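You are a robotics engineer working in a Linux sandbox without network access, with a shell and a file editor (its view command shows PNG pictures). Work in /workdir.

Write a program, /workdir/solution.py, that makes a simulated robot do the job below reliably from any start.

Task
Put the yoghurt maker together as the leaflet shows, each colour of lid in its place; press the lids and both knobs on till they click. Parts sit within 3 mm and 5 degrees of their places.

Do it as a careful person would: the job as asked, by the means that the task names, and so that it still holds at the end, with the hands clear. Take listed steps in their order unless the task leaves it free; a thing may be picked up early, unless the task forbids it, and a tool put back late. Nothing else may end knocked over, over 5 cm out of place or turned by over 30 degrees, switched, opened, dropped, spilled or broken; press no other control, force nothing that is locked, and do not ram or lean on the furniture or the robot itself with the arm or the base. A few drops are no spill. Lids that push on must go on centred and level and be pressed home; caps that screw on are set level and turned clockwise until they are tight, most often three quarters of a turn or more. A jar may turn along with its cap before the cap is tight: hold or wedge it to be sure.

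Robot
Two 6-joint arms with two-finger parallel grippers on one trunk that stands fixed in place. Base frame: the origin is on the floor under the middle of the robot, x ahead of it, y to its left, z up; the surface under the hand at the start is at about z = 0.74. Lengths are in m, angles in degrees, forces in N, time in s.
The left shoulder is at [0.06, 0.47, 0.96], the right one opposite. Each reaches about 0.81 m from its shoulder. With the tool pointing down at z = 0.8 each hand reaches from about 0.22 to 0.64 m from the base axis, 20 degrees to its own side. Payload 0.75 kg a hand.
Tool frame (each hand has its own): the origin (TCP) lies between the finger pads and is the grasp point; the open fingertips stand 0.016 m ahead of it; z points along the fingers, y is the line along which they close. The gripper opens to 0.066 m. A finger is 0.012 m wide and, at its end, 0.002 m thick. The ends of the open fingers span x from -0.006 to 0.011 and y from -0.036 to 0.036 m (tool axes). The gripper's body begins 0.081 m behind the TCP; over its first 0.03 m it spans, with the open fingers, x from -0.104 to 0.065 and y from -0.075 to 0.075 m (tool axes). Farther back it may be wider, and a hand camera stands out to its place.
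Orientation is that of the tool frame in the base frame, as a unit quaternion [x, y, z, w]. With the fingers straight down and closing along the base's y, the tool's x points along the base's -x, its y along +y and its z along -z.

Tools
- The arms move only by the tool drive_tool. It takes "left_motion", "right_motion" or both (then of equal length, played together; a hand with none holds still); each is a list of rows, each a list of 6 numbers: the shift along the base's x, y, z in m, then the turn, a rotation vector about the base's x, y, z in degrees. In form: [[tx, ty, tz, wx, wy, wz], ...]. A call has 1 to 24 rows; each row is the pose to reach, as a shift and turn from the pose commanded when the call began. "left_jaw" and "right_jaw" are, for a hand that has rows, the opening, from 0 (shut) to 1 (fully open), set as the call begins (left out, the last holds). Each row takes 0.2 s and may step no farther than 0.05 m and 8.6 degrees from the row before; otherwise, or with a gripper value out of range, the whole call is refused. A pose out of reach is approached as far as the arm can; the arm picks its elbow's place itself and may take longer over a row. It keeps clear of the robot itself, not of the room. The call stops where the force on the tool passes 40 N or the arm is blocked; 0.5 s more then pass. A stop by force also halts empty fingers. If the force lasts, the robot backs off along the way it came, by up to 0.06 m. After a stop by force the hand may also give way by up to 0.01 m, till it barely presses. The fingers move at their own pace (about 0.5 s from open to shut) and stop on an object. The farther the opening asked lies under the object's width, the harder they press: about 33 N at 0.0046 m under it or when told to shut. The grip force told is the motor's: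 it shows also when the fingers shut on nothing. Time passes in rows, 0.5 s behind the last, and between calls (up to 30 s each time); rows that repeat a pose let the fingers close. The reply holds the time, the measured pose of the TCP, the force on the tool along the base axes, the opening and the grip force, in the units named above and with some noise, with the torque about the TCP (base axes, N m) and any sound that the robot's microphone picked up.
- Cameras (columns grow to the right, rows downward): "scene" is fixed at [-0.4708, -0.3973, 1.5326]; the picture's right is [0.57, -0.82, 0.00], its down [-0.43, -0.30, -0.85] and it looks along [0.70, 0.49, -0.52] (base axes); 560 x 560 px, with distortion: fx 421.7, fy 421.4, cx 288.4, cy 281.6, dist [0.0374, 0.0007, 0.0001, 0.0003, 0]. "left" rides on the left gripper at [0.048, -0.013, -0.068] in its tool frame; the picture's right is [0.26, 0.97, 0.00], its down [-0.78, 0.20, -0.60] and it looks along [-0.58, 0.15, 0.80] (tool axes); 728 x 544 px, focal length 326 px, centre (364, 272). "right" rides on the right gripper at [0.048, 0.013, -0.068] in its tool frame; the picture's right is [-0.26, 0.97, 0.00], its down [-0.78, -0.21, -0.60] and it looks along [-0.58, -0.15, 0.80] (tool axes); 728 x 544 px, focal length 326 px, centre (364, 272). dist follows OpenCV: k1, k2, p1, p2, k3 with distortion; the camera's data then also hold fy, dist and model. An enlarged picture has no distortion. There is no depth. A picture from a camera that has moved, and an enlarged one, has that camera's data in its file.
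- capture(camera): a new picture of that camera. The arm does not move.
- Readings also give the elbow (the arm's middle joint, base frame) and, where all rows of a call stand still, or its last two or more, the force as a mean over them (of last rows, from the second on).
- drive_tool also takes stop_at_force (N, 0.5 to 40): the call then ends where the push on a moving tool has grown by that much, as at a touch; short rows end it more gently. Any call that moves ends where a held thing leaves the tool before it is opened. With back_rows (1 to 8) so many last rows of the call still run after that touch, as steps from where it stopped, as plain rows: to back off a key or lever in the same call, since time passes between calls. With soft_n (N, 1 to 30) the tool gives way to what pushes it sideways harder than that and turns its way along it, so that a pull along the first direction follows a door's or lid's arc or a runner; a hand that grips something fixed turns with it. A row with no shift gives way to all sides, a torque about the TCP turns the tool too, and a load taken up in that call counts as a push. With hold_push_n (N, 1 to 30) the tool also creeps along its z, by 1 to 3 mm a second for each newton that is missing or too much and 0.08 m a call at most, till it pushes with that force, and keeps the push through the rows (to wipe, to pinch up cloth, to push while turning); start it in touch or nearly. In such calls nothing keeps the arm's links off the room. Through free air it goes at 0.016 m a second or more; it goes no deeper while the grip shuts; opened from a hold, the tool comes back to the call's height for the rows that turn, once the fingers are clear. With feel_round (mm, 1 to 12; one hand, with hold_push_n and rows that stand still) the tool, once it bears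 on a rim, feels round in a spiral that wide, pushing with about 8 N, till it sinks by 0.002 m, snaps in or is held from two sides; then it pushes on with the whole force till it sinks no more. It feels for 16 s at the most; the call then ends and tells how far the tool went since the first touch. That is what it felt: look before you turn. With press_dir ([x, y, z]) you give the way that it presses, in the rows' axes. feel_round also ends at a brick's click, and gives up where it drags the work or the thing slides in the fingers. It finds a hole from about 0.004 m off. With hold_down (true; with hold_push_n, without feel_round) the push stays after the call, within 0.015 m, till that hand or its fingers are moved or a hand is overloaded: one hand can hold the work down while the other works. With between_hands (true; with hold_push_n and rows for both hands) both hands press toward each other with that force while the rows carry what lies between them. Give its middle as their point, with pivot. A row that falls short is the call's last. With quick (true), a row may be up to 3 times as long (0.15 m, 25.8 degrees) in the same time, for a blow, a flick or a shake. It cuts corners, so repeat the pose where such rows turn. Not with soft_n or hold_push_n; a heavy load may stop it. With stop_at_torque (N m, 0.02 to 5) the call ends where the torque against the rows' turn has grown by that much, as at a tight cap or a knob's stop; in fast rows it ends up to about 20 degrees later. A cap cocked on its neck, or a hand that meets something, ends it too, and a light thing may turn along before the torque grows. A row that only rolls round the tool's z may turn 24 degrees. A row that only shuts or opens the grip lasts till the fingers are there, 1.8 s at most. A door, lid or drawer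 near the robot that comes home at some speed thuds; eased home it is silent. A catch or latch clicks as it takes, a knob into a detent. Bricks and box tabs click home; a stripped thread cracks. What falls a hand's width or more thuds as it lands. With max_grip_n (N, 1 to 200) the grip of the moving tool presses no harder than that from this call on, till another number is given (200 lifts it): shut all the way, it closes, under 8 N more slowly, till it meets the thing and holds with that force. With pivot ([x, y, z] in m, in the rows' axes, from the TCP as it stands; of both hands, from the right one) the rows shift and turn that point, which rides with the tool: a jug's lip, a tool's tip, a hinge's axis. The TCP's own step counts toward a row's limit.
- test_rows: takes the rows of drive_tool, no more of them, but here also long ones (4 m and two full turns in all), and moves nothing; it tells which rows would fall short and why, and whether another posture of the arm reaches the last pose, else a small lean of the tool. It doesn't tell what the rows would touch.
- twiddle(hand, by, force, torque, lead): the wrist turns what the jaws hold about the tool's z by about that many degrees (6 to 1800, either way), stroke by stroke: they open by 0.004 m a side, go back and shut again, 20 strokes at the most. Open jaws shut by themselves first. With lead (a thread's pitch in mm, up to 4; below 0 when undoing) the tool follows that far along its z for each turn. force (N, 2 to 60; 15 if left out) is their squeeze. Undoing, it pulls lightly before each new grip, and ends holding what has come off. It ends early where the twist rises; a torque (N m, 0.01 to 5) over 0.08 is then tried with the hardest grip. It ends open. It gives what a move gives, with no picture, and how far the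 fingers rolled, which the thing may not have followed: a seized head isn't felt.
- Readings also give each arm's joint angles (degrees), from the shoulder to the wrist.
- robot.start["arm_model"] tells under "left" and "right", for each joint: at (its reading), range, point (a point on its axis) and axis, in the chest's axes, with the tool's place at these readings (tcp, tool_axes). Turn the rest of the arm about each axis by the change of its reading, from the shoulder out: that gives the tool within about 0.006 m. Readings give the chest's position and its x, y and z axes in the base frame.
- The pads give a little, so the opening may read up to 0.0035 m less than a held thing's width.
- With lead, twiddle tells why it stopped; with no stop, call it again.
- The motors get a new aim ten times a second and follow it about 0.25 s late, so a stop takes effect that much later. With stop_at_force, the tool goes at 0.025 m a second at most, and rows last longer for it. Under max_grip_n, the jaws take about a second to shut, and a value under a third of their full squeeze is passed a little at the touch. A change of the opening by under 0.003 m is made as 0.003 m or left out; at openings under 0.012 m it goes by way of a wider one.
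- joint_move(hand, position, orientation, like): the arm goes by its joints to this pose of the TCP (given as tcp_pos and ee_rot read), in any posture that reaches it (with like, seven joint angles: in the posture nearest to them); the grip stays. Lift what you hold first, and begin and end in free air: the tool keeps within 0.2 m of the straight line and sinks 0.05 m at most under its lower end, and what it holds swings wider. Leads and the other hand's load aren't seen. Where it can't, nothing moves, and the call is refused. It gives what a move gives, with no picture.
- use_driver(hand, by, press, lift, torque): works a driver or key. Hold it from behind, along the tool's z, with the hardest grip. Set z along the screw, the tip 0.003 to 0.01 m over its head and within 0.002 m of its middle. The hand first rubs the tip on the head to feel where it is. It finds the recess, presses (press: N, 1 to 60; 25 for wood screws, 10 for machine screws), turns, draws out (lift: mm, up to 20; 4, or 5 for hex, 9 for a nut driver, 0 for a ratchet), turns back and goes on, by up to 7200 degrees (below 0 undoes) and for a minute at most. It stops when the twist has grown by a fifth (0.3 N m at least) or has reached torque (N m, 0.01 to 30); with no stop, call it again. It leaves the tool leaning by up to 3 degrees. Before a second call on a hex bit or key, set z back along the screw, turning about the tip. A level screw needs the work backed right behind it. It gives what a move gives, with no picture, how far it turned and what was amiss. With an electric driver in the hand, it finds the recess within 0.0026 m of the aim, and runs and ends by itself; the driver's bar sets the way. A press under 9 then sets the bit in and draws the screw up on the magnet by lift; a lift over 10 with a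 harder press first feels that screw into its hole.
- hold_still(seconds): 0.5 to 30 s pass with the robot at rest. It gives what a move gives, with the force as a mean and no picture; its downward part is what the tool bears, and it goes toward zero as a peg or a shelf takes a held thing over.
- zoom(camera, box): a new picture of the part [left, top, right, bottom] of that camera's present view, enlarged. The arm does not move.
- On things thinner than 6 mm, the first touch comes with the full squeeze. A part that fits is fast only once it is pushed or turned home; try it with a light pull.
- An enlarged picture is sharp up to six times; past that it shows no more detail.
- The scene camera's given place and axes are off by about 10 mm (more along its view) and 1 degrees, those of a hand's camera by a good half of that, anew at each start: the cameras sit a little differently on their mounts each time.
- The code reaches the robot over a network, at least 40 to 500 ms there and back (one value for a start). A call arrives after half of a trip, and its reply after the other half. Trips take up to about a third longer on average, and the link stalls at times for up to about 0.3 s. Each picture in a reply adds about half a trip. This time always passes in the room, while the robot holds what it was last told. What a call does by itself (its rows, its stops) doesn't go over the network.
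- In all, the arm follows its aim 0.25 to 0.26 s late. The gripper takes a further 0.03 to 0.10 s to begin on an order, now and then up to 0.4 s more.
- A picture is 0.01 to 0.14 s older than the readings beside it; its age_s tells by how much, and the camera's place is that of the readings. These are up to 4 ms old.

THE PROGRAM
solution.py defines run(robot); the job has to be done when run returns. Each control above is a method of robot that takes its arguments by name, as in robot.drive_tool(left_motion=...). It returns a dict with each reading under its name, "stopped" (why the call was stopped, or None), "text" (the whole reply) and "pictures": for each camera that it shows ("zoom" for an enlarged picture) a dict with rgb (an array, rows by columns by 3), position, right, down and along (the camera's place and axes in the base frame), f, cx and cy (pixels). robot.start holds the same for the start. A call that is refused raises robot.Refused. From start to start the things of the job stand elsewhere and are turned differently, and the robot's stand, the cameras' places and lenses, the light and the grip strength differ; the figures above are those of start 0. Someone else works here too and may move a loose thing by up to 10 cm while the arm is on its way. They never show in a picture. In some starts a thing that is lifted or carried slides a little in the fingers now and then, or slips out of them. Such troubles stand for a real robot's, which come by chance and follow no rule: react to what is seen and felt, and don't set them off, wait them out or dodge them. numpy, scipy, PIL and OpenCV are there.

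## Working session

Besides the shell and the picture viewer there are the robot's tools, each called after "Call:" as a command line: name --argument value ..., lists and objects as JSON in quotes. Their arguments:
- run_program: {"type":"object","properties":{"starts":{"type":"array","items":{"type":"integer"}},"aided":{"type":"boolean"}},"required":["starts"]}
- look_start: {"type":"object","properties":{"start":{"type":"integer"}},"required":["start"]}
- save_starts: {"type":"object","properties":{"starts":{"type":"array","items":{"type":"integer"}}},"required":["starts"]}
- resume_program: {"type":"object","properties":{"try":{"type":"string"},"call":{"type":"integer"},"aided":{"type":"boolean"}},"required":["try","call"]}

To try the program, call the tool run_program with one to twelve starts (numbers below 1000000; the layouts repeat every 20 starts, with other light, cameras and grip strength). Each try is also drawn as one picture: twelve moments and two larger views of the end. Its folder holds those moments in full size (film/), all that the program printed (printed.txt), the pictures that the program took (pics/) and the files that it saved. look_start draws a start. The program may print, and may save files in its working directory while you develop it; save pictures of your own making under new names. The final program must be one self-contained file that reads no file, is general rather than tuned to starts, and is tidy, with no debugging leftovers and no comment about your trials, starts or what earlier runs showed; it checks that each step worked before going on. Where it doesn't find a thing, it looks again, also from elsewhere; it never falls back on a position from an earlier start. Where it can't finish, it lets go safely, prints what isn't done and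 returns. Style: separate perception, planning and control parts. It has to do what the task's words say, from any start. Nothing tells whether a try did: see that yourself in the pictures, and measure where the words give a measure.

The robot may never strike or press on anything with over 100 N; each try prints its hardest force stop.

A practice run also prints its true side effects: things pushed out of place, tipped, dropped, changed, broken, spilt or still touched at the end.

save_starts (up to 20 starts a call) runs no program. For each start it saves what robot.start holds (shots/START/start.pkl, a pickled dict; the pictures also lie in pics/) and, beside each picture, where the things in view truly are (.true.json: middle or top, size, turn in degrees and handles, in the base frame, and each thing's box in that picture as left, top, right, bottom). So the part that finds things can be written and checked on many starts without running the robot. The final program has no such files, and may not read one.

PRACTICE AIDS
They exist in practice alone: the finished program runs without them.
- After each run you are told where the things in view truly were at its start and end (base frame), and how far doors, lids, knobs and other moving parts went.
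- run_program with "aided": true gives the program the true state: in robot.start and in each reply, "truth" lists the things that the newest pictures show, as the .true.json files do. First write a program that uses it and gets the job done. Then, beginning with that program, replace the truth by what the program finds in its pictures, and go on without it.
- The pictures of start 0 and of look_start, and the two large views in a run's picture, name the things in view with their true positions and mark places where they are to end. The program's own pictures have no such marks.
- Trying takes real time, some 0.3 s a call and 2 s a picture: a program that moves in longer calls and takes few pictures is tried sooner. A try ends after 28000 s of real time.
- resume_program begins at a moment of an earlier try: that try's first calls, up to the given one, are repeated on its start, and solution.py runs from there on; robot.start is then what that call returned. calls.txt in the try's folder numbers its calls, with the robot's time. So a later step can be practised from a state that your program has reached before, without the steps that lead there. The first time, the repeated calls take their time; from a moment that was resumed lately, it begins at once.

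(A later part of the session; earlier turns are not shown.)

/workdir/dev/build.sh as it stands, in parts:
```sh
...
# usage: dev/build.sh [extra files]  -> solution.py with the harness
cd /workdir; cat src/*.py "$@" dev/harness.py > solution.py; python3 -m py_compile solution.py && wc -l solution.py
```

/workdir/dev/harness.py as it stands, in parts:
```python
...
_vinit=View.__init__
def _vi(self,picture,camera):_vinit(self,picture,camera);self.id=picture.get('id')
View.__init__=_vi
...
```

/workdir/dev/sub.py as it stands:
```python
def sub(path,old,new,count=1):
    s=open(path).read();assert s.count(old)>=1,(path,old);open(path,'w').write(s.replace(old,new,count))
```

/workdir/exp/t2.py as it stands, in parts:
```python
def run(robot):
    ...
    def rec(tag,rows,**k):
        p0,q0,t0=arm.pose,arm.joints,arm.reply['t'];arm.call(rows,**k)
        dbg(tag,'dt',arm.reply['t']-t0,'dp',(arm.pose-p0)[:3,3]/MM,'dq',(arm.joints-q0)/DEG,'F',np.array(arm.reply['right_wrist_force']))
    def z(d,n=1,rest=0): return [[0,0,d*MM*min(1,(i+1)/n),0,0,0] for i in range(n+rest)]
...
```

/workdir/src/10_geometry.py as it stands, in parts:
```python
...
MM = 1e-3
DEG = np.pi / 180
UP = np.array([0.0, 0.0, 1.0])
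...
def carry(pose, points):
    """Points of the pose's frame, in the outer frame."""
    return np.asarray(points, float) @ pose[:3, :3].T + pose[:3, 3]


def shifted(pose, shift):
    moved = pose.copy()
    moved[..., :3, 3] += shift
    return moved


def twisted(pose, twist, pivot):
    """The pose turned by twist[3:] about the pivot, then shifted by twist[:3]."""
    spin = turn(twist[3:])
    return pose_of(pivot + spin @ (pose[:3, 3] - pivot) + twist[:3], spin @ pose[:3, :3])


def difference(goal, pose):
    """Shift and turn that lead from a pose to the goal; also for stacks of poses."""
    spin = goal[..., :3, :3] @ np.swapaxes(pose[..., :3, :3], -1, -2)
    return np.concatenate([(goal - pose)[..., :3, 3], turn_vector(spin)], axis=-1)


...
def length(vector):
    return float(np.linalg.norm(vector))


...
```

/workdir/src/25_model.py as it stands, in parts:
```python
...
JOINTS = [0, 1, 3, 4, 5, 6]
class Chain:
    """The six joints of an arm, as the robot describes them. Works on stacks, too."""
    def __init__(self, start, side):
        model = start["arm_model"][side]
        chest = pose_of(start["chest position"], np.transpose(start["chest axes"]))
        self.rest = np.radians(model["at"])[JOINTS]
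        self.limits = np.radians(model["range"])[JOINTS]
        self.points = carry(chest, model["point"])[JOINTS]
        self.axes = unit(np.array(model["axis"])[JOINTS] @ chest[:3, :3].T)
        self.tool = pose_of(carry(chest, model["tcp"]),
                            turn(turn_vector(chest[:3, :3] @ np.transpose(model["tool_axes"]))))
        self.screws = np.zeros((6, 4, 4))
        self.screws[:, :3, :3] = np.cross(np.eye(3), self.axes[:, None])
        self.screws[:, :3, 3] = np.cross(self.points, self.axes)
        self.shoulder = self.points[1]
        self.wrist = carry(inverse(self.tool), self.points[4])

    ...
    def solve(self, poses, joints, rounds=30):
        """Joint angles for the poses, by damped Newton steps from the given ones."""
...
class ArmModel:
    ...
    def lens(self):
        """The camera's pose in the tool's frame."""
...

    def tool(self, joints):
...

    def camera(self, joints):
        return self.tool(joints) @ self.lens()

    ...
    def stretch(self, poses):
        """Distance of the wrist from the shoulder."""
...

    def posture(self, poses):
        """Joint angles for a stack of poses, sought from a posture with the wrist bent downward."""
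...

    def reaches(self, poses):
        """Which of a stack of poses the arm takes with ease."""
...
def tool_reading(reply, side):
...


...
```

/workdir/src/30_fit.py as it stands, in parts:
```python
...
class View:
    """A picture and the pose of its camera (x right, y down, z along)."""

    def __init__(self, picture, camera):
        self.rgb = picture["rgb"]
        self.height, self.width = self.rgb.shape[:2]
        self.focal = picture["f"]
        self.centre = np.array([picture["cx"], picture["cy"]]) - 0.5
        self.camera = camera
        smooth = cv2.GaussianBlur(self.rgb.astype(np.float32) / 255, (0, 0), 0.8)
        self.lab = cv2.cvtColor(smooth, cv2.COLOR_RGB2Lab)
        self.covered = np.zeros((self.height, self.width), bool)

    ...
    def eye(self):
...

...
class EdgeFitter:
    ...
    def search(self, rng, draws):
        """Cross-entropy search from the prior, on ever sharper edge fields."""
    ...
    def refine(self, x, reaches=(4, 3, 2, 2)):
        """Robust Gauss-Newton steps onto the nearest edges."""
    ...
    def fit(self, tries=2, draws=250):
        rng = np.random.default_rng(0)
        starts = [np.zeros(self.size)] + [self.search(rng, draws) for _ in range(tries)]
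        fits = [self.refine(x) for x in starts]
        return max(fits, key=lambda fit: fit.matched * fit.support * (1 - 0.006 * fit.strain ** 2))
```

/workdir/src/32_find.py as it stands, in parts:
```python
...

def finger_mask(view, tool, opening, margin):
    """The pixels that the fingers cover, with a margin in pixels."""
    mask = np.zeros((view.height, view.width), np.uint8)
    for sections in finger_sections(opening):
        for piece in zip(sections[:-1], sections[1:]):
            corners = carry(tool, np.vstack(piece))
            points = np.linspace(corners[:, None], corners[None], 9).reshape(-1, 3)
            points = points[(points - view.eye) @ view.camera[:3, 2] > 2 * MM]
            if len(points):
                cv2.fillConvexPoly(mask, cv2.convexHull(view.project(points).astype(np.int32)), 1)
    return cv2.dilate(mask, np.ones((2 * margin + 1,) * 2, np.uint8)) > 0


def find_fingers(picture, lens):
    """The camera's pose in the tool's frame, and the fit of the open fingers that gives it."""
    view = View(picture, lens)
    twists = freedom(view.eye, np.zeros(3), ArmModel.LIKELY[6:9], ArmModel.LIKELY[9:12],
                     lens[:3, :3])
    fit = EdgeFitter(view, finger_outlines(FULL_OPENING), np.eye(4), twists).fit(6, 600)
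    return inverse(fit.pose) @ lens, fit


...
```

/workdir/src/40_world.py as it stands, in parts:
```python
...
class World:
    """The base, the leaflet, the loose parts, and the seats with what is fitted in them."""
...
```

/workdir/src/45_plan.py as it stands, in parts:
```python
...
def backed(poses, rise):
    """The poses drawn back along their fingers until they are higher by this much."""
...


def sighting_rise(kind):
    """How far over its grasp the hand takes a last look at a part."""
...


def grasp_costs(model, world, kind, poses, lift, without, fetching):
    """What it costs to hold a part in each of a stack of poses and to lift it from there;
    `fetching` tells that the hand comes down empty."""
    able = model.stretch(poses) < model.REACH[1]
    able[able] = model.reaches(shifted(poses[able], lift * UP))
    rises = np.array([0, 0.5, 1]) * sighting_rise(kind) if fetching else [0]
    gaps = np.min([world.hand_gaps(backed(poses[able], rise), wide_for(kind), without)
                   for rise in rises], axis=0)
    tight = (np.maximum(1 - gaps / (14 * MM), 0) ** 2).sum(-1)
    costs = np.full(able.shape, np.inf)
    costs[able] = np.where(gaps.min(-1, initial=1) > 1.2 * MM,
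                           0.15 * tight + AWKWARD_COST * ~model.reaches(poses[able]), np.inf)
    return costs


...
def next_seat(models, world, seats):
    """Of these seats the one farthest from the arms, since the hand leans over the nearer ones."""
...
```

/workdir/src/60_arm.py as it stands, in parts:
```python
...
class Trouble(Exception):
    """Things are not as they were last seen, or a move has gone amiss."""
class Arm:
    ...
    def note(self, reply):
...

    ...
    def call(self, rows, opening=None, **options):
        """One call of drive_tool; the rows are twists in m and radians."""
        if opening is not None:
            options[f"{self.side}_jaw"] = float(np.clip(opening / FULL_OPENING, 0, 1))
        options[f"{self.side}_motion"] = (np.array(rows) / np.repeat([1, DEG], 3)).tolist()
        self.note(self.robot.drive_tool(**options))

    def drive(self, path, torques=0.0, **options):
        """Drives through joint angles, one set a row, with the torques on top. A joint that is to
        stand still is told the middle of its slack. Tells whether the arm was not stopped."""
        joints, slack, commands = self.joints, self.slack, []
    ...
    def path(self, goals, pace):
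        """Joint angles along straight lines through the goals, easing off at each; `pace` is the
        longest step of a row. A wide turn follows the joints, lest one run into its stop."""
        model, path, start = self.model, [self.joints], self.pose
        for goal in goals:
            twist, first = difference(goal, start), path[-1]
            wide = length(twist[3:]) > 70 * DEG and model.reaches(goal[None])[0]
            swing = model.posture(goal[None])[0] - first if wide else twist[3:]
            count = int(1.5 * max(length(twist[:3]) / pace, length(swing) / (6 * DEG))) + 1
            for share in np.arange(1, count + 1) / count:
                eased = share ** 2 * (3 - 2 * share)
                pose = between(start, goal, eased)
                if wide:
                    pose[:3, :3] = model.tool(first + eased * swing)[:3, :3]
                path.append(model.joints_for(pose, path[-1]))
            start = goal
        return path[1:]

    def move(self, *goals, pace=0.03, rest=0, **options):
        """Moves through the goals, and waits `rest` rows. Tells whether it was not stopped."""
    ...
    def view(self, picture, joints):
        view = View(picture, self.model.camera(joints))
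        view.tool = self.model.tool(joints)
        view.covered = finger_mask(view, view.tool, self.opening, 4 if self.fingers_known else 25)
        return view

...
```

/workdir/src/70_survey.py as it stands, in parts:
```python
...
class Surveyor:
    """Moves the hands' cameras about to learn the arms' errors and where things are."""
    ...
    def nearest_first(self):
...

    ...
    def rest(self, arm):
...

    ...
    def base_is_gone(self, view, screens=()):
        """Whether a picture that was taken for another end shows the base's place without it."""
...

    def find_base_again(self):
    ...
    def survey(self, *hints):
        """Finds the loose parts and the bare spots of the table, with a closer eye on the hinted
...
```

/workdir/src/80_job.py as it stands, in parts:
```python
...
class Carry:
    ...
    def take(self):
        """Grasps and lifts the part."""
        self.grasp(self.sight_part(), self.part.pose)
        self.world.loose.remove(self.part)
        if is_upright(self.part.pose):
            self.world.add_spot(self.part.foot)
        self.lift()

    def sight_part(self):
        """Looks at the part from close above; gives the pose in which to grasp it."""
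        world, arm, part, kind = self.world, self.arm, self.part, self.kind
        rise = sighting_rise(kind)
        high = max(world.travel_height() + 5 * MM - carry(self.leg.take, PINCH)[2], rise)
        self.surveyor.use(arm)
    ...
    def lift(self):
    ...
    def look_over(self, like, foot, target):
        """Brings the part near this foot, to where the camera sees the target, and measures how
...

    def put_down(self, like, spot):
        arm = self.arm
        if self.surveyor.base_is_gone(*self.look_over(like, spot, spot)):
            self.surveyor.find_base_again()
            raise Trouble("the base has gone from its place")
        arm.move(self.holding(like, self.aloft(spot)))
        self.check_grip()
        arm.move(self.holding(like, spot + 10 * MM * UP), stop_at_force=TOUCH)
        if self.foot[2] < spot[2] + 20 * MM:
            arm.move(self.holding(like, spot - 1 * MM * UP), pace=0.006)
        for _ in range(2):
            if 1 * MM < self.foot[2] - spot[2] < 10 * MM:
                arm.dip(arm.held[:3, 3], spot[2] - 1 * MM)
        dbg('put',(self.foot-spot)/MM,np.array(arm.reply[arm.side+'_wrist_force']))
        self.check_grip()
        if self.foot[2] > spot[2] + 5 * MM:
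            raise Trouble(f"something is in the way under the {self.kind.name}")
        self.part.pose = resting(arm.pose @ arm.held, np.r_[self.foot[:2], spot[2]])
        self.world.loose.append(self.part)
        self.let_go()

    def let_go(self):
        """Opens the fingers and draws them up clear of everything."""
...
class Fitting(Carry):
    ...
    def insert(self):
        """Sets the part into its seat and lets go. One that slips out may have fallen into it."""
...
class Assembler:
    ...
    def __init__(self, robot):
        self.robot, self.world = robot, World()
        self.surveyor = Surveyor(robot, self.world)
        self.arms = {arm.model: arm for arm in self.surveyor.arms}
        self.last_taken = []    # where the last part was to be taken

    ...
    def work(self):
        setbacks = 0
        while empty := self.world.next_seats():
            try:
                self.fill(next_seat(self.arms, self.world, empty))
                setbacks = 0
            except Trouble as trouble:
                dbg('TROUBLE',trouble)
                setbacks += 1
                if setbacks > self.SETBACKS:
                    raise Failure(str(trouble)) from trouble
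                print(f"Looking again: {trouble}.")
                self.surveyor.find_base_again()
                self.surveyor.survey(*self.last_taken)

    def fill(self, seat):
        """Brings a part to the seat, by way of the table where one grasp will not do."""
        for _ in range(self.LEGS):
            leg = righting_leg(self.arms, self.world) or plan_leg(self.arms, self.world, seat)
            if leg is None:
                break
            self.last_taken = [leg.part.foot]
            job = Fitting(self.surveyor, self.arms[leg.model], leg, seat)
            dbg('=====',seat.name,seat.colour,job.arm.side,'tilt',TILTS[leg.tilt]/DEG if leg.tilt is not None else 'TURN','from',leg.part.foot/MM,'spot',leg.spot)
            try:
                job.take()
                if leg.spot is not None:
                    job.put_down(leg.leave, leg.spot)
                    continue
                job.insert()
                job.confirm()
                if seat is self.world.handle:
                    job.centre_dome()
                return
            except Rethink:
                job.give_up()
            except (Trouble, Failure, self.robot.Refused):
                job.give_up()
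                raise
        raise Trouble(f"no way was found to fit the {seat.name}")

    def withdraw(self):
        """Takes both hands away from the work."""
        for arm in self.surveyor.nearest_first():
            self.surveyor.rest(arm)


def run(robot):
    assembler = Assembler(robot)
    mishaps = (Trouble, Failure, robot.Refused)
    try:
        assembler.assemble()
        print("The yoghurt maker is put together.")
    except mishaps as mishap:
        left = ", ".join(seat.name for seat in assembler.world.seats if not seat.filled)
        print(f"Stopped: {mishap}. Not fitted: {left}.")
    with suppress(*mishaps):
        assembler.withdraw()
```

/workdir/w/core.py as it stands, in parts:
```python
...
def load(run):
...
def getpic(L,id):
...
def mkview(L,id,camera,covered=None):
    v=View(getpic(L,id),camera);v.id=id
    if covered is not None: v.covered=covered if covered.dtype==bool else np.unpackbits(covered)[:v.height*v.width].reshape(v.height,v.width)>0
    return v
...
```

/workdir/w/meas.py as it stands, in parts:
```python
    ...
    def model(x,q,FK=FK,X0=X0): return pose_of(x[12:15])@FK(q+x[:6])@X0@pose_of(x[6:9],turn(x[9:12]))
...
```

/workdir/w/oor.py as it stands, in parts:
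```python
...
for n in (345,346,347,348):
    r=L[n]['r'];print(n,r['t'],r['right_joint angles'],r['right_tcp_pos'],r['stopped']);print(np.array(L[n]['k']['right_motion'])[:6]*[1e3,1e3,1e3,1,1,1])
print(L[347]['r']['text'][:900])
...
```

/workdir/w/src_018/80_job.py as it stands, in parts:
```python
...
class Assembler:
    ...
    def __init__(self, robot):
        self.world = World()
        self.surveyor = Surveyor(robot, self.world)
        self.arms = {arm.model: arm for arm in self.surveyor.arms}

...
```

```bash
cd /workdir && cat > w/t1.py <<'E'
from core import *
d,L,F=load('020_start13')
ch=Chain(L[0]['r'] if 'arm_model' in L[0]['r'] else pickle.load(open('shots/13/start.pkl','rb')),'right')
print(ch.limits/DEG)
for i in (40,41,42,43,44,45):
    r=L[i]['r']
    if L[i]['name']!='drive_tool':continue
    print(i,r['right_joint angles'],r['right_tcp_pos'],r['right_wrist_force'],r['right_elbow'])
r=L[42]['r'];p=tool_reading(r,'right');q=ch.solve(p,np.radians(r['right_joint angles'])[JOINTS])
for row in L[43]['k']['right_motion']:
    g=twisted(p,np.array(row)*np.repeat([1,DEG],3),p[:3,3]);q=ch.solve(g,q);print(g[:3,3]/MM,q/DEG)
E
python3 w/t1.py
```

```text
[[-175.  175.]
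 [-104.   70.]
 [   2.  178.]
 [-175.  175.]
 [-105.  126.]
 [-175.  175.]]
40 [17.2, 32.3, 0.0, 101.1, -3.4, 46.0, -43.5] [0.4746, -0.3509, 0.7762] [0.3, -0.8, 6.8] [0.2611, -0.4082, 1.182]
41 [17.2, 32.4, 0.0, 101.4, -3.2, 45.1, -43.5] [0.4743, -0.3505, 0.774] [0.5, 0.4, 2.1] [0.2619, -0.4079, 1.181]
42 [17.2, 21.9, 0.0, 97.1, -2.9, 60.3, -44.0] [0.4758, -0.3503, 0.8714] [-0.4, -0.4, -4.5] [0.2201, -0.421, 1.2161]
43 [32.0, 69.0, 0.0, 26.9, -27.9, 123.3, -35.3] [0.5048, -0.284, 0.8454] [9.5, 5.4, -0.7] [0.3162, -0.3099, 1.0119]
45 [30.3, 65.9, 0.0, 43.7, -27.7, 112.3, -32.3] [0.4957, -0.3146, 0.7988] [17.7, 10.9, -6.0] [0.317, -0.319, 1.0282]
[ 477.93 -347.25  865.01] [ 17.89  23.92  95.19  -3.84  61.72 -42.81]
[ 480.55 -342.53  864.4 ] [ 19.05  25.62  92.59  -5.41  64.38 -40.94]
[ 484.49 -335.39  863.44] [ 20.72  28.35  88.43  -7.56  68.61 -38.46]
[ 489.37 -326.4   862.17] [ 22.66  32.07  82.78  -9.92  74.25 -35.92]
[ 494.84 -316.15  860.67] [ 24.69  36.72  75.7  -12.29  81.13 -33.72]
[ 500.52 -305.2   859.02] [ 26.63  42.28  67.15 -14.61  89.05 -32.16]
[ 506.06 -294.08  857.32] [ 28.4   48.73  56.97 -16.93  97.87 -31.46]
[ 511.09 -283.35  855.68] [ 29.93  56.31  44.57 -19.49 107.62 -32.29]
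[ 515.02 -273.61  854.2 ] [ 31.19  66.42  26.88 -22.95 119.49 -34.79]
[ 501.61 -272.8   848.79] [ 32.16  67.73  27.23 -23.93 122.53 -33.39]
[ 491.73 -271.46  846.25] [ 32.86  68.72  27.19 -24.44 124.98 -32.43]
[ 485.2  -270.55  844.79] [ 33.3   69.37  27.17 -24.67 126.61 -31.73]
[ 482.84 -270.21  844.31] [ 33.45  69.6   27.17 -24.72 127.2  -31.46]
[ 494.08 -284.17  828.66] [ 32.07  71.56  26.34 -26.64 125.2  -33.66]
[ 506.99 -292.63  815.79] [ 31.13  79.41  13.29 -30.78 129.17 -38.9 ]
[ 506.77 -290.03  819.05] [ 31.38  79.49  12.31 -30.91 129.61 -39.22]
[ 506.77 -290.03  819.05] [ 31.38  79.48  12.32 -30.91 129.61 -39.21]
```

```bash
cd /workdir && cp -r src w/src_021 && cat dev/sub.py && python3 - <<'E'
import sys;sys.path.insert(0,'dev')
from sub import sub
# backed poses must be in reach, too
sub('src/45_plan.py','''    able = model.stretch(poses) < model.REACH[1]
    able[able] = model.reaches(shifted(poses[able], lift * UP))
''','''    able = model.stretch(poses) < model.REACH[1]
    if fetching:
        able &= model.stretch(backed(poses, sighting_rise(kind) + 0.02)) < model.REACH[1]
    able[able] = model.reaches(shifted(poses[able], lift * UP))
''')
# views know their tool
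sub('src/30_fit.py','''    """A picture and the pose of its camera (x right, y down, z along)."""

    def __init__(self, picture, camera):
''','''    """A picture, with the poses of the tool and of its camera (x right, y down, z along)."""

    def __init__(self, picture, tool, lens):
''')
sub('src/30_fit.py','''        self.camera = camera
''','''        self.tool, self.camera = tool, tool @ lens
''')
sub('src/30_fit.py','''        starts = [np.zeros(self.size)] + [self.search(rng, draws) for _ in range(tries)]
        fits = [self.refine(x) for x in starts]
''','''        seeds = [np.zeros(self.size)] + [self.search(rng, draws) for _ in range(tries)]
        fits = [self.refine(x) for x in seeds]
''')
sub('src/32_find.py','def finger_mask(view, tool, opening, margin):','def finger_mask(view, opening, margin):')
sub('src/32_find.py','corners = carry(tool, np.vstack(piece))','corners = carry(view.tool, np.vstack(piece))')
sub('src/32_find.py','view = View(picture, lens)','view = View(picture, np.eye(4), lens)')
sub('src/60_arm.py','''        view = View(picture, self.model.camera(joints))
        view.tool = self.model.tool(joints)
        view.covered = finger_mask(view, view.tool, self.opening, 4 if self.fingers_known else 25)
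''','''        view = View(picture, self.model.tool(joints), self.model.lens())
        view.covered = finger_mask(view, self.opening, 4 if self.fingers_known else 25)
''')
sub('dev/harness.py','def _vi(self,picture,camera):_vinit(self,picture,camera);','def _vi(self,picture,*a):_vinit(self,picture,*a);')
sub('w/core.py','v=View(getpic(L,id),camera)','v=View(getpic(L,id),np.eye(4),camera)')
# a refused call is a trouble like any other
sub('src/60_arm.py','''        self.note(self.robot.drive_tool(**options))
''','''        try:
            self.note(self.robot.drive_tool(**options))
        except self.robot.Refused as refusal:
            raise Trouble(f"a move of the {self.side} arm was refused ({refusal})") from refusal
''')
sub('src/60_arm.py','''            twist, first = difference(goal, start), path[-1]
            wide = length(twist[3:]) > 70 * DEG and model.reaches(goal[None])[0]
            swing = model.posture(goal[None])[0] - first if wide else twist[3:]
            count = int(1.5 * max(length(twist[:3]) / pace, length(swing) / (6 * DEG))) + 1
''','''            shift, angle = map(length, np.split(difference(goal, start), 2))
            if wide := angle > 70 * DEG and model.reaches(goal[None])[0]:
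                first, swing = path[-1], model.posture(goal[None])[0] - path[-1]
                angle = 0.8 * np.abs(swing).sum()
            count = int(1.5 * max(shift / pace, angle / (6 * DEG))) + 1
''')
sub('src/80_job.py','''    def put_down(self, like, spot):
        arm = self.arm
        if self.surveyor.base_is_gone(*self.look_over(like, spot, spot)):
            self.surveyor.find_base_again()
            raise Trouble("the base has gone from its place")
        arm.move(''','''    def relay(self):
        """Sets the part down on the leg's spot."""
        like, spot = self.leg.leave, self.leg.spot
        if self.surveyor.base_is_gone(*self.look_over(like, spot, spot)):
            self.surveyor.find_base_again()
            raise Trouble("the base has gone from its place")
        self.put_down(like, spot)

    def put_down(self, like, spot):
        """Lowers the part till it rests on the spot, with the tool turned much like this."""
        arm = self.arm
        arm.move(''')
sub('src/80_job.py','''                self.lift()
                return self.put_down(like, spot)
            if self.arm.held is None:
                break
        self.let_go()
''','''                self.lift()
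                self.look_over(like, spot, spot)
                self.put_down(like, spot)
            if self.arm.held is None:
                break
        self.let_go()
''')
sub('src/80_job.py','''        self.world.loose.append(self.part)
        self.let_go()
''','''        self.world.loose.append(self.part)
        self.let_go()
''')
sub('src/80_job.py','''                    job.put_down(leg.leave, leg.spot)
''','''                    job.relay()
''')
sub('src/80_job.py','''            except (Trouble, Failure, self.robot.Refused):
''','''            except (Trouble, Failure):
''')
sub('src/80_job.py','''            try:
                self.fill(next_seat(self.arms, self.world, empty))
''','''            try:
                if setbacks:
                    self.surveyor.find_base_again()
                    self.surveyor.survey(*self.last_taken)
                self.fill(next_seat(self.arms, self.world, empty))
''')
sub('src/80_job.py','''                print(f"Looking again: {trouble}.")
                self.surveyor.find_base_again()
                self.surveyor.survey(*self.last_taken)
''','''                print(f"Looking again: {trouble}.")
''')
sub('src/80_job.py','''        self.robot, self.world = robot, World()
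        self.surveyor = Surveyor(robot, self.world)
''','''        self.world = World()
        self.surveyor = Surveyor(robot, self.world)
''')
sub('src/80_job.py','''    mishaps = (Trouble, Failure, robot.Refused)
    try:''','''    try:''')
sub('src/80_job.py','except mishaps as mishap:','except (Trouble, Failure) as mishap:')
sub('src/80_job.py','''    with suppress(*mishaps):
        assembler.withdraw()''','''    assembler.withdraw()''')
sub('src/80_job.py','''        for arm in self.surveyor.nearest_first():
            self.surveyor.rest(arm)
''','''        for arm in self.surveyor.nearest_first():
            with suppress(Trouble):
                self.surveyor.rest(arm)
''')
E
dev/build.sh; sed -n 1,60p w/p2.py; (time python3 w/p2.py 1 20) 2>&1 | tail -25 | cut -c1-200
```

```text
def sub(path,old,new,count=1):
    s=open(path).read();assert s.count(old)>=1,(path,old);open(path,'w').write(s.replace(old,new,count))
2390 solution.py
from p1 import *
rng=np.random.default_rng(int(sys.argv[1]))
for trial in range(int(sys.argv[2])):
    s=int(rng.integers(20));st,w=true_world(s);M=[ArmModel(st,h) for h in('left','right')]
    jars=[p for p in w.loose if p.kind is JAR];rng.shuffle(jars);k=rng.integers(0,6)
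    for seat,p in zip(w.jars[:k],jars):seat.filled=True;w.loose.remove(p);w.add_spot(p.foot)
    jar=jars[k];old=jar.foot.copy()
    if rng.random()<.4:w.add_spot(old);old=relay_spots(M,w,JAR)[0]
    for _ in range(500):
        h=rng.uniform(0,2*np.pi);mid=old+rng.uniform(.03,.07)*level(h)+rng.normal(0,.012,3)*[1,1,0]+JAR.radius*UP
        jar.pose=lying(mid-.031*level(h),h)
        if mid[0]>.235 and min(w.room_at(carry(jar.pose,z*UP),JAR,jar) for z in(.015,.047))>0:break
    else:print(s,'no room');continue
    o=f'{s:2d} {k} {mid[:2]/MM} h{h/DEG:4.0f} room {min(w.room_at(carry(jar.pose,z*UP),JAR,jar) for z in(.015,.047))/MM:3.0f}: ';t0=time.time()
    for n in range(4):
        leg=righting_leg(M,w)
        if leg is None and any(p.kind is JAR and p is not jar for p in w.loose):
            o+=' (later)'
            for seat,p in zip([x for x in w.jars if not x.filled],[p for p in w.loose if p.kind is JAR and p is not jar]):seat.filled=True;w.loose.remove(p);w.add_spot(p.foot)
            leg=righting_leg(M,w)
        if leg is None:o+=' NONE';break
        held=inverse(leg.take)@jar.pose;end=leg.leave@held;J=leg.model.posture(np.array([leg.take,leg.leave]))/DEG
        o+=f" {'LR'[M.index(leg.model)]} c{leg.cost:.1f} lean{np.degrees(np.arccos(-held[2,2])):.0f} J{np.round(J[:,3:]).astype(int).tolist()} ->{leg.spot[:2]/MM}"
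        jar.pose=resting(end,leg.spot)
        if is_upright(jar.pose):o+=' UP';break
    print(o,round(time.time()-t0))
 9 5 [ 680.78 -176.58] h 147 room 123:  (later) NONE 2
 8 0 [246.48  44.32] h 100 room  13:  (later) NONE 2
 9 3 [ 556.71 -156.95] h  22 room  28:  R c2.6 lean115 J[[-22, 36, 28], [2, 24, -4]] ->[334.5  -28.85] L c1.2 lean52 J[[45, 62, -96], [-26, 89, -22]] ->[350. 298.] UP 1
 6 4 [328.14 -83.75] h 295 room  15:  R c1.7 lean52 J[[52, 53, -110], [44, 87, 45]] ->[300. -67.] UP 0
 7 5 [ 555.54 -152.63] h 301 room  34:  R c1.8 lean52 J[[46, 65, -128], [38, 96, 42]] ->[ 470. -260.] UP 0
19 4 [ 592.12 -299.05] h   9 room  61:  R c2.5 lean90 J[[0, 71, 9], [0, 56, 72]] ->[ 524.5  -333.15] R c1.2 lean52 J[[32, 84, -130], [31, 100, 33]] ->[ 470. -360.] UP 1
 8 4 [266.69 -44.2 ] h 297 room   5:  R c1.7 lean52 J[[56, 48, -108], [44, 85, 44]] ->[ 490. -310.] UP 0
14 1 [ 543.36 -170.16] h  63 room   1:  (later) R c2.1 lean90 J[[-8, 66, -25], [0, 58, 84]] ->[ 504.5  -233.15] R c0.7 lean40 J[[45, 86, 52], [3, 22, -5]] ->[590. -50.] UP 1
 5 5 [374.32  94.5 ] h  43 room  16:  L c2.1 lean90 J[[0, 42, 92], [0, 48, -70]] ->[365.5  164.85] R c0.4 lean52 J[[-9, 23, 13], [-39, 94, -42]] ->[ 350. -117.] UP 1
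13 4 [ 558.84 -346.75] h  22 room  28:  R c2.1 lean90 J[[0, 61, -8], [0, 53, -21]] ->[294.62 -97.53] L c1.1 lean52 J[[54, 31, -86], [-19, 93, -17]] ->[300. 248.] UP 1
19 2 [386.39 -84.75] h 334 room  11:  R c2.4 lean52 J[[33, 84, 52], [44, 87, -134]] ->[300. -67.] UP 1
 8 0 [505.55 -97.83] h   9 room  24:  (later) R c2.3 lean90 J[[8, 69, 26], [0, 43, -16]] ->[ 396.25 -329.93] R c1.1 lean52 J[[-7, 94, -10], [-35, 102, 140]] ->[ 490. -310.] UP 2
 1 5 [ 439.54 -194.75] h 201 room  33:  R c2.5 lean70 J[[8, 19, 9], [12, 40, -30]] ->[517.5  -68.15] R c1.4 lean52 J[[56, 18, -75], [44, 85, 44]] ->[ 490. -310.] UP 1
 5 3 [291.65 135.38] h 144 room  82:  L c2.0 lean115 J[[7, 77, 13], [37, 45, 70]] ->[365.5  164.85] R c0.4 lean52 J[[-9, 23, 13], [-39, 94, -42]] ->[ 350. -117.] UP 1
 4 5 [327.52 -50.56] h 132 room  24:  L c1.1 lean52 J[[-53, 14, 67], [-22, 99, -22]] ->[350. 233.] UP 0
 2 1 [258.42 -74.6 ] h 188 room  58:  R c2.8 lean90 J[[0, 47, -124], [0, 53, -21]] ->[294.62 -97.53] L c1.1 lean52 J[[54, 31, -86], [-19, 93, -17]] ->[300. 248.] UP 1
 5 1 [284.94  92.31] h 175 room  59:  L c2.1 lean115 J[[19, 72, 37], [37, 45, 70]] ->[365.5  164.85] R c0.4 lean52 J[[-9, 23, 13], [-39, 94, -42]] ->[ 350. -117.] UP 1
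10 5 [ 749.56 -291.26] h  58 room 178:  (later) NONE 2
 9 3 [ 591.01 -339.23] h 340 room  49:  R c2.2 lean90 J[[0, 67, 33], [0, 72, -87]] ->[433.75 -36.93] L c0.8 lean52 J[[-46, 15, 60], [-26, 89, -22]] ->[350. 298.] UP 1
14 0 [647.06 -73.68] h 346 room  19:  (later) NONE 1

real	0m24.351s
user	0m24.142s
sys	0m0.348s
```

Call:
run_program --starts '[24,25,26,27,28,29,30,31]' --aided true

```text
start 24: the program ran to its end; ended at 937 s after 565 calls; force stops 0; side effects: none; picture: runs/022_start24/film.png
truly, at the start (base frame, m): yoghurt maker middle [0.487, 0.024, 0.768], turned -90.0 degrees; stoneware jar middle [0.59, -0.29, 0.777], turned 180.0 degrees; stoneware jar middle [0.59, -0.36, 0.777], turned 180.0 degrees; stoneware jar middle [0.52, -0.29, 0.777], turned 180.0 degrees; stoneware jar middle [0.52, -0.36, 0.777], turned 180.0 degrees; stoneware jar middle [0.59, -0.22, 0.777], turned 180.0 degrees; stoneware jar middle [0.52, -0.22, 0.777], turned 180.0 degrees; stoneware jar middle [0.701, -0.384, 0.771], turned 114.0 degrees; yoghurt maker dome middle [0.506, 0.274, 0.775], turned -86.0 degrees; jar lid middle [0.45, -0.29, 0.752], turned 180.0 degrees; jar lid middle [0.38, -0.22, 0.752], turned 180.0 degrees; jar lid middle [0.45, -0.36, 0.752], turned 180.0 degrees; jar lid middle [0.38, -0.29, 0.752], turned 180.0 degrees; jar lid middle [0.45, -0.15, 0.752], turned 180.0 degrees; jar lid middle [0.45, -0.22, 0.752], turned 180.0 degrees; jar lid middle [0.38, -0.36, 0.752], turned 180.0 degrees
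truly, at the end (base frame, m): yoghurt maker middle [0.487, 0.024, 0.768], turned -90.0 degrees; stoneware jar middle [0.508, 0.09, 0.801], turned -136.0 degrees; stoneware jar middle [0.452, -0.008, 0.801], turned -165.0 degrees; stoneware jar middle [0.509, -0.041, 0.801], turned -158.0 degrees; stoneware jar middle [0.51, 0.023, 0.801], turned -156.0 degrees; stoneware jar middle [0.452, 0.056, 0.801], turned -124.0 degrees; stoneware jar middle [0.565, 0.057, 0.801], turned -144.0 degrees; stoneware jar middle [0.566, -0.009, 0.801], turned 137.0 degrees; yoghurt maker dome middle [0.509, 0.025, 0.823], turned -108.0 degrees; jar lid middle [0.51, 0.023, 0.828], turned -145.0 degrees; jar lid middle [0.508, 0.09, 0.828], turned -131.0 degrees; jar lid middle [0.566, -0.009, 0.828], turned -116.0 degrees; jar lid middle [0.452, 0.056, 0.828], turned -132.0 degrees; jar lid middle [0.509, -0.041, 0.828], turned -176.0 degrees; jar lid middle [0.565, 0.057, 0.828], turned -111.0 degrees; jar lid middle [0.452, -0.008, 0.828], turned -161.0 degrees
The yoghurt maker is put together.

start 25: the program ran to its end; ended at 1086 s after 609 calls; force stops 0; side effects: none; picture: runs/022_start25/film.png
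truly, at the start (base frame, m): yoghurt maker middle [0.493, 0.017, 0.768], turned -78.0 degrees; stoneware jar middle [0.59, -0.34, 0.777], turned 180.0 degrees; stoneware jar middle [0.59, -0.41, 0.777], turned 180.0 degrees; stoneware jar middle [0.52, -0.34, 0.777], turned 180.0 degrees; stoneware jar middle [0.52, -0.41, 0.777], turned 180.0 degrees; stoneware jar middle [0.59, -0.27, 0.777], turned 180.0 degrees; stoneware jar middle [0.52, -0.27, 0.777], turned 180.0 degrees; stoneware jar middle [0.59, -0.2, 0.777], turned 180.0 degrees; yoghurt maker dome middle [0.481, 0.318, 0.775], turned -73.0 degrees; jar lid middle [0.45, -0.34, 0.752], turned 180.0 degrees; jar lid middle [0.38, -0.27, 0.752], turned 180.0 degrees; jar lid middle [0.45, -0.41, 0.752], turned 180.0 degrees; jar lid middle [0.38, -0.34, 0.752], turned 180.0 degrees; jar lid middle [0.45, -0.2, 0.752], turned 180.0 degrees; jar lid middle [0.45, -0.27, 0.752], turned 180.0 degrees; jar lid middle [0.38, -0.41, 0.752], turned 180.0 degrees
truly, at the end (base frame, m): yoghurt maker middle [0.492, 0.016, 0.768], turned -78.0 degrees; stoneware jar middle [0.465, -0.024, 0.801], turned -170.0 degrees; stoneware jar middle [0.513, 0.02, 0.801], turned -164.0 degrees; stoneware jar middle [0.561, 0.065, 0.801], turned -133.0 degrees; stoneware jar middle [0.528, -0.044, 0.801], turned -139.0 degrees; stoneware jar middle [0.499, 0.085, 0.801], turned -146.0 degrees; stoneware jar middle [0.576, 0.001, 0.801], turned -137.0 degrees; stoneware jar middle [0.451, 0.04, 0.801], turned -145.0 degrees; yoghurt maker dome middle [0.514, 0.02, 0.823], turned -97.0 degrees; jar lid middle [0.513, 0.02, 0.828], turned -130.0 degrees; jar lid middle [0.499, 0.085, 0.828], turned -124.0 degrees; jar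 lid middle [0.576, 0.001, 0.828], turned -97.0 degrees; jar lid middle [0.451, 0.04, 0.828], turned -114.0 degrees; jar lid middle [0.528, -0.044, 0.828], turned -179.0 degrees; jar lid middle [0.561, 0.065, 0.828], turned -130.0 degrees; jar lid middle [0.465, -0.024, 0.828], turned -155.0 degrees
Looking again: the lid has gone from its place.
The yoghurt maker is put together.

start 26: the program ran to its end; ended at 958 s after 633 calls; force stops 0; side effects: none; picture: runs/022_start26/film.png
truly, at the start (base frame, m): yoghurt maker middle [0.471, 0.02, 0.768], turned -88.0 degrees; stoneware jar middle [0.54, -0.29, 0.777], turned -180.0 degrees; stoneware jar middle [0.54, -0.36, 0.777], turned -180.0 degrees; stoneware jar middle [0.47, -0.29, 0.777], turned -180.0 degrees; stoneware jar middle [0.47, -0.36, 0.777], turned -180.0 degrees; stoneware jar middle [0.54, -0.22, 0.777], turned -180.0 degrees; stoneware jar middle [0.47, -0.22, 0.777], turned -180.0 degrees; stoneware jar middle [0.544, -0.139, 0.777], turned -144.0 degrees; yoghurt maker dome middle [0.422, 0.261, 0.775], turned 86.0 degrees; jar lid middle [0.4, -0.29, 0.752], turned -180.0 degrees; jar lid middle [0.33, -0.22, 0.752], turned 180.0 degrees; jar lid middle [0.4, -0.36, 0.752], turned -180.0 degrees; jar lid middle [0.33, -0.29, 0.752], turned 180.0 degrees; jar lid middle [0.4, -0.15, 0.752], turned -180.0 degrees; jar lid middle [0.4, -0.22, 0.752], turned -180.0 degrees; jar lid middle [0.33, -0.36, 0.752], turned -180.0 degrees
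truly, at the end (base frame, m): yoghurt maker middle [0.47, 0.02, 0.768], turned -88.0 degrees; stoneware jar middle [0.491, 0.02, 0.801], turned -164.0 degrees; stoneware jar middle [0.549, -0.01, 0.801], turned -161.0 degrees; stoneware jar middle [0.488, 0.086, 0.801], turned -137.0 degrees; stoneware jar middle [0.434, 0.05, 0.801], turned -139.0 degrees; stoneware jar middle [0.494, -0.045, 0.801], turned -164.0 degrees; stoneware jar middle [0.546, 0.055, 0.801], turned -145.0 degrees; stoneware jar middle [0.437, -0.014, 0.801], turned -155.0 degrees; yoghurt maker dome middle [0.491, 0.02, 0.823], turned 69.0 degrees; jar lid middle [0.491, 0.02, 0.828], turned -148.0 degrees; jar lid middle [0.494, -0.045, 0.828], turned -178.0 degrees; jar lid middle [0.549, -0.01, 0.828], turned -105.0 degrees; jar lid middle [0.434, 0.05, 0.828], turned -128.0 degrees; jar lid middle [0.488, 0.086, 0.828], turned -120.0 degrees; jar lid middle [0.546, 0.055, 0.828], turned -115.0 degrees; jar lid middle [0.437, -0.014, 0.828], turned -163.0 degrees
Looking again: the jar has gone from its place.
The yoghurt maker is put together.

start 27: the program ran to its end; ended at 1057 s after 672 calls; force stops 0; side effects: none; picture: runs/022_start27/film.png
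truly, at the start (base frame, m): yoghurt maker middle [0.423, 0.123, 0.768], turned -91.0 degrees; stoneware jar middle [0.54, -0.19, 0.777], turned 180.0 degrees; stoneware jar middle [0.54, -0.26, 0.777], turned 180.0 degrees; stoneware jar middle [0.47, -0.19, 0.777], turned 180.0 degrees; stoneware jar middle [0.47, -0.26, 0.777], turned 180.0 degrees; stoneware jar middle [0.54, -0.12, 0.777], turned 180.0 degrees; stoneware jar middle [0.47, -0.12, 0.777], turned 180.0 degrees; stoneware jar middle [0.632, -0.277, 0.771], turned 15.0 degrees; yoghurt maker dome middle [0.481, 0.39, 0.775], turned -88.0 degrees; jar lid middle [0.4, -0.19, 0.752], turned 180.0 degrees; jar lid middle [0.33, -0.12, 0.752], turned 180.0 degrees; jar lid middle [0.4, -0.26, 0.752], turned 180.0 degrees; jar lid middle [0.33, -0.19, 0.752], turned 180.0 degrees; jar lid middle [0.4, -0.05, 0.752], turned 180.0 degrees; jar lid middle [0.4, -0.12, 0.752], turned 180.0 degrees; jar lid middle [0.33, -0.26, 0.752], turned 180.0 degrees
truly, at the end (base frame, m): yoghurt maker middle [0.423, 0.123, 0.768], turned -91.0 degrees; stoneware jar middle [0.446, 0.188, 0.801], turned -151.0 degrees; stoneware jar middle [0.388, 0.091, 0.801], turned -156.0 degrees; stoneware jar middle [0.501, 0.155, 0.801], turned -142.0 degrees; stoneware jar middle [0.444, 0.123, 0.801], turned -118.0 degrees; stoneware jar middle [0.389, 0.157, 0.801], turned -129.0 degrees; stoneware jar middle [0.5, 0.09, 0.801], turned -144.0 degrees; stoneware jar middle [0.443, 0.059, 0.801], turned 49.0 degrees; yoghurt maker dome middle [0.444, 0.124, 0.823], turned -120.0 degrees; jar lid middle [0.444, 0.123, 0.828], turned -130.0 degrees; jar lid middle [0.446, 0.188, 0.828], turned -151.0 degrees; jar lid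 middle [0.388, 0.091, 0.828], turned -129.0 degrees; jar lid middle [0.389, 0.157, 0.828], turned -150.0 degrees; jar lid middle [0.443, 0.059, 0.828], turned -148.0 degrees; jar lid middle [0.501, 0.155, 0.828], turned -142.0 degrees; jar lid middle [0.5, 0.09, 0.828], turned -143.0 degrees
The yoghurt maker is put together.

start 28: the program ran to its end; ended at 1227 s after 653 calls; force stops 0; side effects: none; picture: runs/022_start28/film.png
truly, at the start (base frame, m): yoghurt maker middle [0.416, 0.068, 0.768], turned -94.0 degrees; stoneware jar middle [0.49, -0.24, 0.777], turned -180.0 degrees; stoneware jar middle [0.49, -0.31, 0.777], turned -180.0 degrees; stoneware jar middle [0.42, -0.24, 0.777], turned -180.0 degrees; stoneware jar middle [0.42, -0.31, 0.777], turned -180.0 degrees; stoneware jar middle [0.49, -0.17, 0.777], turned -180.0 degrees; stoneware jar middle [0.42, -0.17, 0.777], turned -180.0 degrees; stoneware jar middle [0.49, -0.1, 0.777], turned -180.0 degrees; yoghurt maker dome middle [0.401, 0.321, 0.775], turned -92.0 degrees; jar lid middle [0.35, -0.24, 0.752], turned -180.0 degrees; jar lid middle [0.28, -0.17, 0.752], turned 180.0 degrees; jar lid middle [0.35, -0.31, 0.752], turned -180.0 degrees; jar lid middle [0.28, -0.24, 0.752], turned 180.0 degrees; jar lid middle [0.35, -0.1, 0.752], turned -180.0 degrees; jar lid middle [0.35, -0.17, 0.752], turned -180.0 degrees; jar lid middle [0.28, -0.31, 0.752], turned 180.0 degrees
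truly, at the end (base frame, m): yoghurt maker middle [0.416, 0.068, 0.768], turned -94.0 degrees; stoneware jar middle [0.432, 0.001, 0.801], turned -170.0 degrees; stoneware jar middle [0.492, 0.03, 0.801], turned -154.0 degrees; stoneware jar middle [0.442, 0.13, 0.801], turned -151.0 degrees; stoneware jar middle [0.383, 0.103, 0.801], turned -113.0 degrees; stoneware jar middle [0.437, 0.066, 0.801], turned -160.0 degrees; stoneware jar middle [0.496, 0.095, 0.801], turned -143.0 degrees; stoneware jar middle [0.379, 0.037, 0.801], turned 160.0 degrees; yoghurt maker dome middle [0.437, 0.066, 0.823], turned -116.0 degrees; jar lid middle [0.437, 0.066, 0.828], turned -125.0 degrees; jar lid middle [0.442, 0.13, 0.828], turned -146.0 degrees; jar lid middle [0.492, 0.03, 0.828], turned -104.0 degrees; jar lid middle [0.383, 0.103, 0.828], turned -148.0 degrees; jar lid middle [0.432, 0.001, 0.828], turned -176.0 degrees; jar lid middle [0.496, 0.095, 0.828], turned -124.0 degrees; jar lid middle [0.379, 0.037, 0.828], turned -171.0 degrees
The yoghurt maker is put together.

start 29: the program ran to its end; ended at 1275 s after 777 calls; force stops 0; side effects: none; picture: runs/022_start29/film.png
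truly, at the start (base frame, m): yoghurt maker middle [0.524, 0.101, 0.768], turned -89.0 degrees; stoneware jar middle [0.59, -0.24, 0.777], turned 180.0 degrees; stoneware jar middle [0.59, -0.31, 0.777], turned 180.0 degrees; stoneware jar middle [0.52, -0.24, 0.777], turned 180.0 degrees; stoneware jar middle [0.52, -0.31, 0.777], turned 180.0 degrees; stoneware jar middle [0.59, -0.17, 0.777], turned 180.0 degrees; stoneware jar middle [0.52, -0.17, 0.777], turned 180.0 degrees; stoneware jar middle [0.721, -0.205, 0.771], turned 121.0 degrees; yoghurt maker dome middle [0.533, 0.336, 0.775], turned -91.0 degrees; jar lid middle [0.45, -0.24, 0.752], turned 180.0 degrees; jar lid middle [0.38, -0.17, 0.752], turned 180.0 degrees; jar lid middle [0.45, -0.31, 0.752], turned 180.0 degrees; jar lid middle [0.38, -0.24, 0.752], turned 180.0 degrees; jar lid middle [0.45, -0.1, 0.752], turned 180.0 degrees; jar lid middle [0.45, -0.17, 0.752], turned 180.0 degrees; jar lid middle [0.38, -0.31, 0.752], turned 180.0 degrees
truly, at the end (base frame, m): yoghurt maker middle [0.523, 0.101, 0.768], turned -89.0 degrees; stoneware jar middle [0.544, 0.102, 0.801], turned -142.0 degrees; stoneware jar middle [0.489, 0.069, 0.801], turned -100.0 degrees; stoneware jar middle [0.546, 0.036, 0.801], turned -134.0 degrees; stoneware jar middle [0.6, 0.135, 0.801], turned -115.0 degrees; stoneware jar middle [0.543, 0.167, 0.801], turned -141.0 degrees; stoneware jar middle [0.602, 0.071, 0.801], turned -146.0 degrees; stoneware jar middle [0.488, 0.133, 0.801], turned 130.0 degrees; yoghurt maker dome middle [0.544, 0.102, 0.823], turned -112.0 degrees; jar lid middle [0.544, 0.102, 0.828], turned -139.0 degrees; jar lid middle [0.543, 0.167, 0.828], turned -138.0 degrees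; jar lid middle [0.489, 0.069, 0.828], turned -120.0 degrees; jar lid middle [0.488, 0.133, 0.828], turned -140.0 degrees; jar lid middle [0.546, 0.036, 0.828], turned -153.0 degrees; jar lid middle [0.6, 0.135, 0.828], turned -134.0 degrees; jar lid middle [0.602, 0.071, 0.828], turned -139.0 degrees
The yoghurt maker is put together.

start 30: the program ran to its end; ended at 804 s after 498 calls; force stops 0; side effects: none; picture: runs/022_start30/film.png
truly, at the start (base frame, m): yoghurt maker middle [0.51, -0.021, 0.768], turned -95.0 degrees; stoneware jar middle [0.59, -0.34, 0.777], turned 180.0 degrees; stoneware jar middle [0.59, -0.41, 0.777], turned 180.0 degrees; stoneware jar middle [0.52, -0.34, 0.777], turned 180.0 degrees; stoneware jar middle [0.52, -0.41, 0.777], turned 180.0 degrees; stoneware jar middle [0.59, -0.27, 0.777], turned 180.0 degrees; stoneware jar middle [0.52, -0.27, 0.777], turned 180.0 degrees; stoneware jar middle [0.733, -0.331, 0.771], turned 168.0 degrees; yoghurt maker dome middle [0.481, 0.329, 0.775], turned 90.0 degrees; jar lid middle [0.45, -0.34, 0.752], turned 180.0 degrees; jar lid middle [0.38, -0.27, 0.752], turned 180.0 degrees; jar lid middle [0.45, -0.41, 0.752], turned 180.0 degrees; jar lid middle [0.38, -0.34, 0.752], turned 180.0 degrees; jar lid middle [0.45, -0.2, 0.752], turned 180.0 degrees; jar lid middle [0.45, -0.27, 0.752], turned 180.0 degrees; jar lid middle [0.38, -0.41, 0.752], turned 180.0 degrees
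truly, at the end (base frame, m): yoghurt maker middle [0.51, -0.021, 0.768], turned -95.0 degrees; stoneware jar middle [0.531, -0.024, 0.801], turned -162.0 degrees; stoneware jar middle [0.585, -0.06, 0.801], turned -160.0 degrees; stoneware jar middle [0.527, -0.088, 0.801], turned -172.0 degrees; stoneware jar middle [0.479, 0.014, 0.801], turned -175.0 degrees; stoneware jar middle [0.538, 0.042, 0.801], turned -130.0 degrees; stoneware jar middle [0.472, -0.051, 0.801], turned -170.0 degrees; stoneware jar middle [0.59, 0.004, 0.801], turned -160.0 degrees; yoghurt maker dome middle [0.532, -0.023, 0.823], turned 115.0 degrees; jar lid middle [0.531, -0.024, 0.828], turned -136.0 degrees; jar lid middle [0.527, -0.088, 0.828], turned -174.0 degrees; jar lid middle [0.585, -0.06, 0.828], turned -111.0 degrees; jar lid middle [0.479, 0.014, 0.828], turned -140.0 degrees; jar lid middle [0.538, 0.042, 0.828], turned -119.0 degrees; jar lid middle [0.59, 0.004, 0.828], turned 136.0 degrees; jar lid middle [0.472, -0.051, 0.828], turned -157.0 degrees
The yoghurt maker is put together.

start 31: the program ran to its end; ended at 1381 s after 702 calls; force stops 0; side effects: none; picture: runs/022_start31/film.png
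truly, at the start (base frame, m): yoghurt maker middle [0.461, 0.075, 0.768], turned -91.0 degrees; stoneware jar middle [0.54, -0.24, 0.777], turned -180.0 degrees; stoneware jar middle [0.54, -0.31, 0.777], turned -180.0 degrees; stoneware jar middle [0.47, -0.24, 0.777], turned -180.0 degrees; stoneware jar middle [0.47, -0.31, 0.777], turned -180.0 degrees; stoneware jar middle [0.54, -0.17, 0.777], turned -180.0 degrees; stoneware jar middle [0.47, -0.17, 0.777], turned -180.0 degrees; stoneware jar middle [0.54, -0.1, 0.777], turned -180.0 degrees; yoghurt maker dome middle [0.463, 0.328, 0.775], turned -83.0 degrees; jar lid middle [0.4, -0.24, 0.752], turned -180.0 degrees; jar lid middle [0.33, -0.17, 0.752], turned 180.0 degrees; jar lid middle [0.4, -0.31, 0.752], turned -180.0 degrees; jar lid middle [0.33, -0.24, 0.752], turned 180.0 degrees; jar lid middle [0.4, -0.1, 0.752], turned -180.0 degrees; jar lid middle [0.4, -0.17, 0.752], turned -180.0 degrees; jar lid middle [0.33, -0.31, 0.752], turned 180.0 degrees
truly, at the end (base frame, m): yoghurt maker middle [0.461, 0.075, 0.768], turned -91.0 degrees; stoneware jar middle [0.483, 0.141, 0.801], turned -148.0 degrees; stoneware jar middle [0.426, 0.108, 0.801], turned -112.0 degrees; stoneware jar middle [0.539, 0.108, 0.801], turned -139.0 degrees; stoneware jar middle [0.481, 0.01, 0.801], turned -164.0 degrees; stoneware jar middle [0.482, 0.076, 0.801], turned -134.0 degrees; stoneware jar middle [0.54, 0.041, 0.801], turned -137.0 degrees; stoneware jar middle [0.426, 0.042, 0.801], turned 171.0 degrees; yoghurt maker dome middle [0.483, 0.075, 0.823], turned -107.0 degrees; jar lid middle [0.482, 0.076, 0.828], turned -120.0 degrees; jar lid middle [0.483, 0.141, 0.828], turned -141.0 degrees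; jar lid middle [0.426, 0.042, 0.828], turned -138.0 degrees; jar lid middle [0.426, 0.108, 0.828], turned -126.0 degrees; jar lid middle [0.481, 0.01, 0.828], turned -176.0 degrees; jar lid middle [0.539, 0.108, 0.828], turned -120.0 degrees; jar lid middle [0.54, 0.041, 0.828], turned -141.0 degrees
Looking again: the jar has gone from its place.
The yoghurt maker is put together.
```

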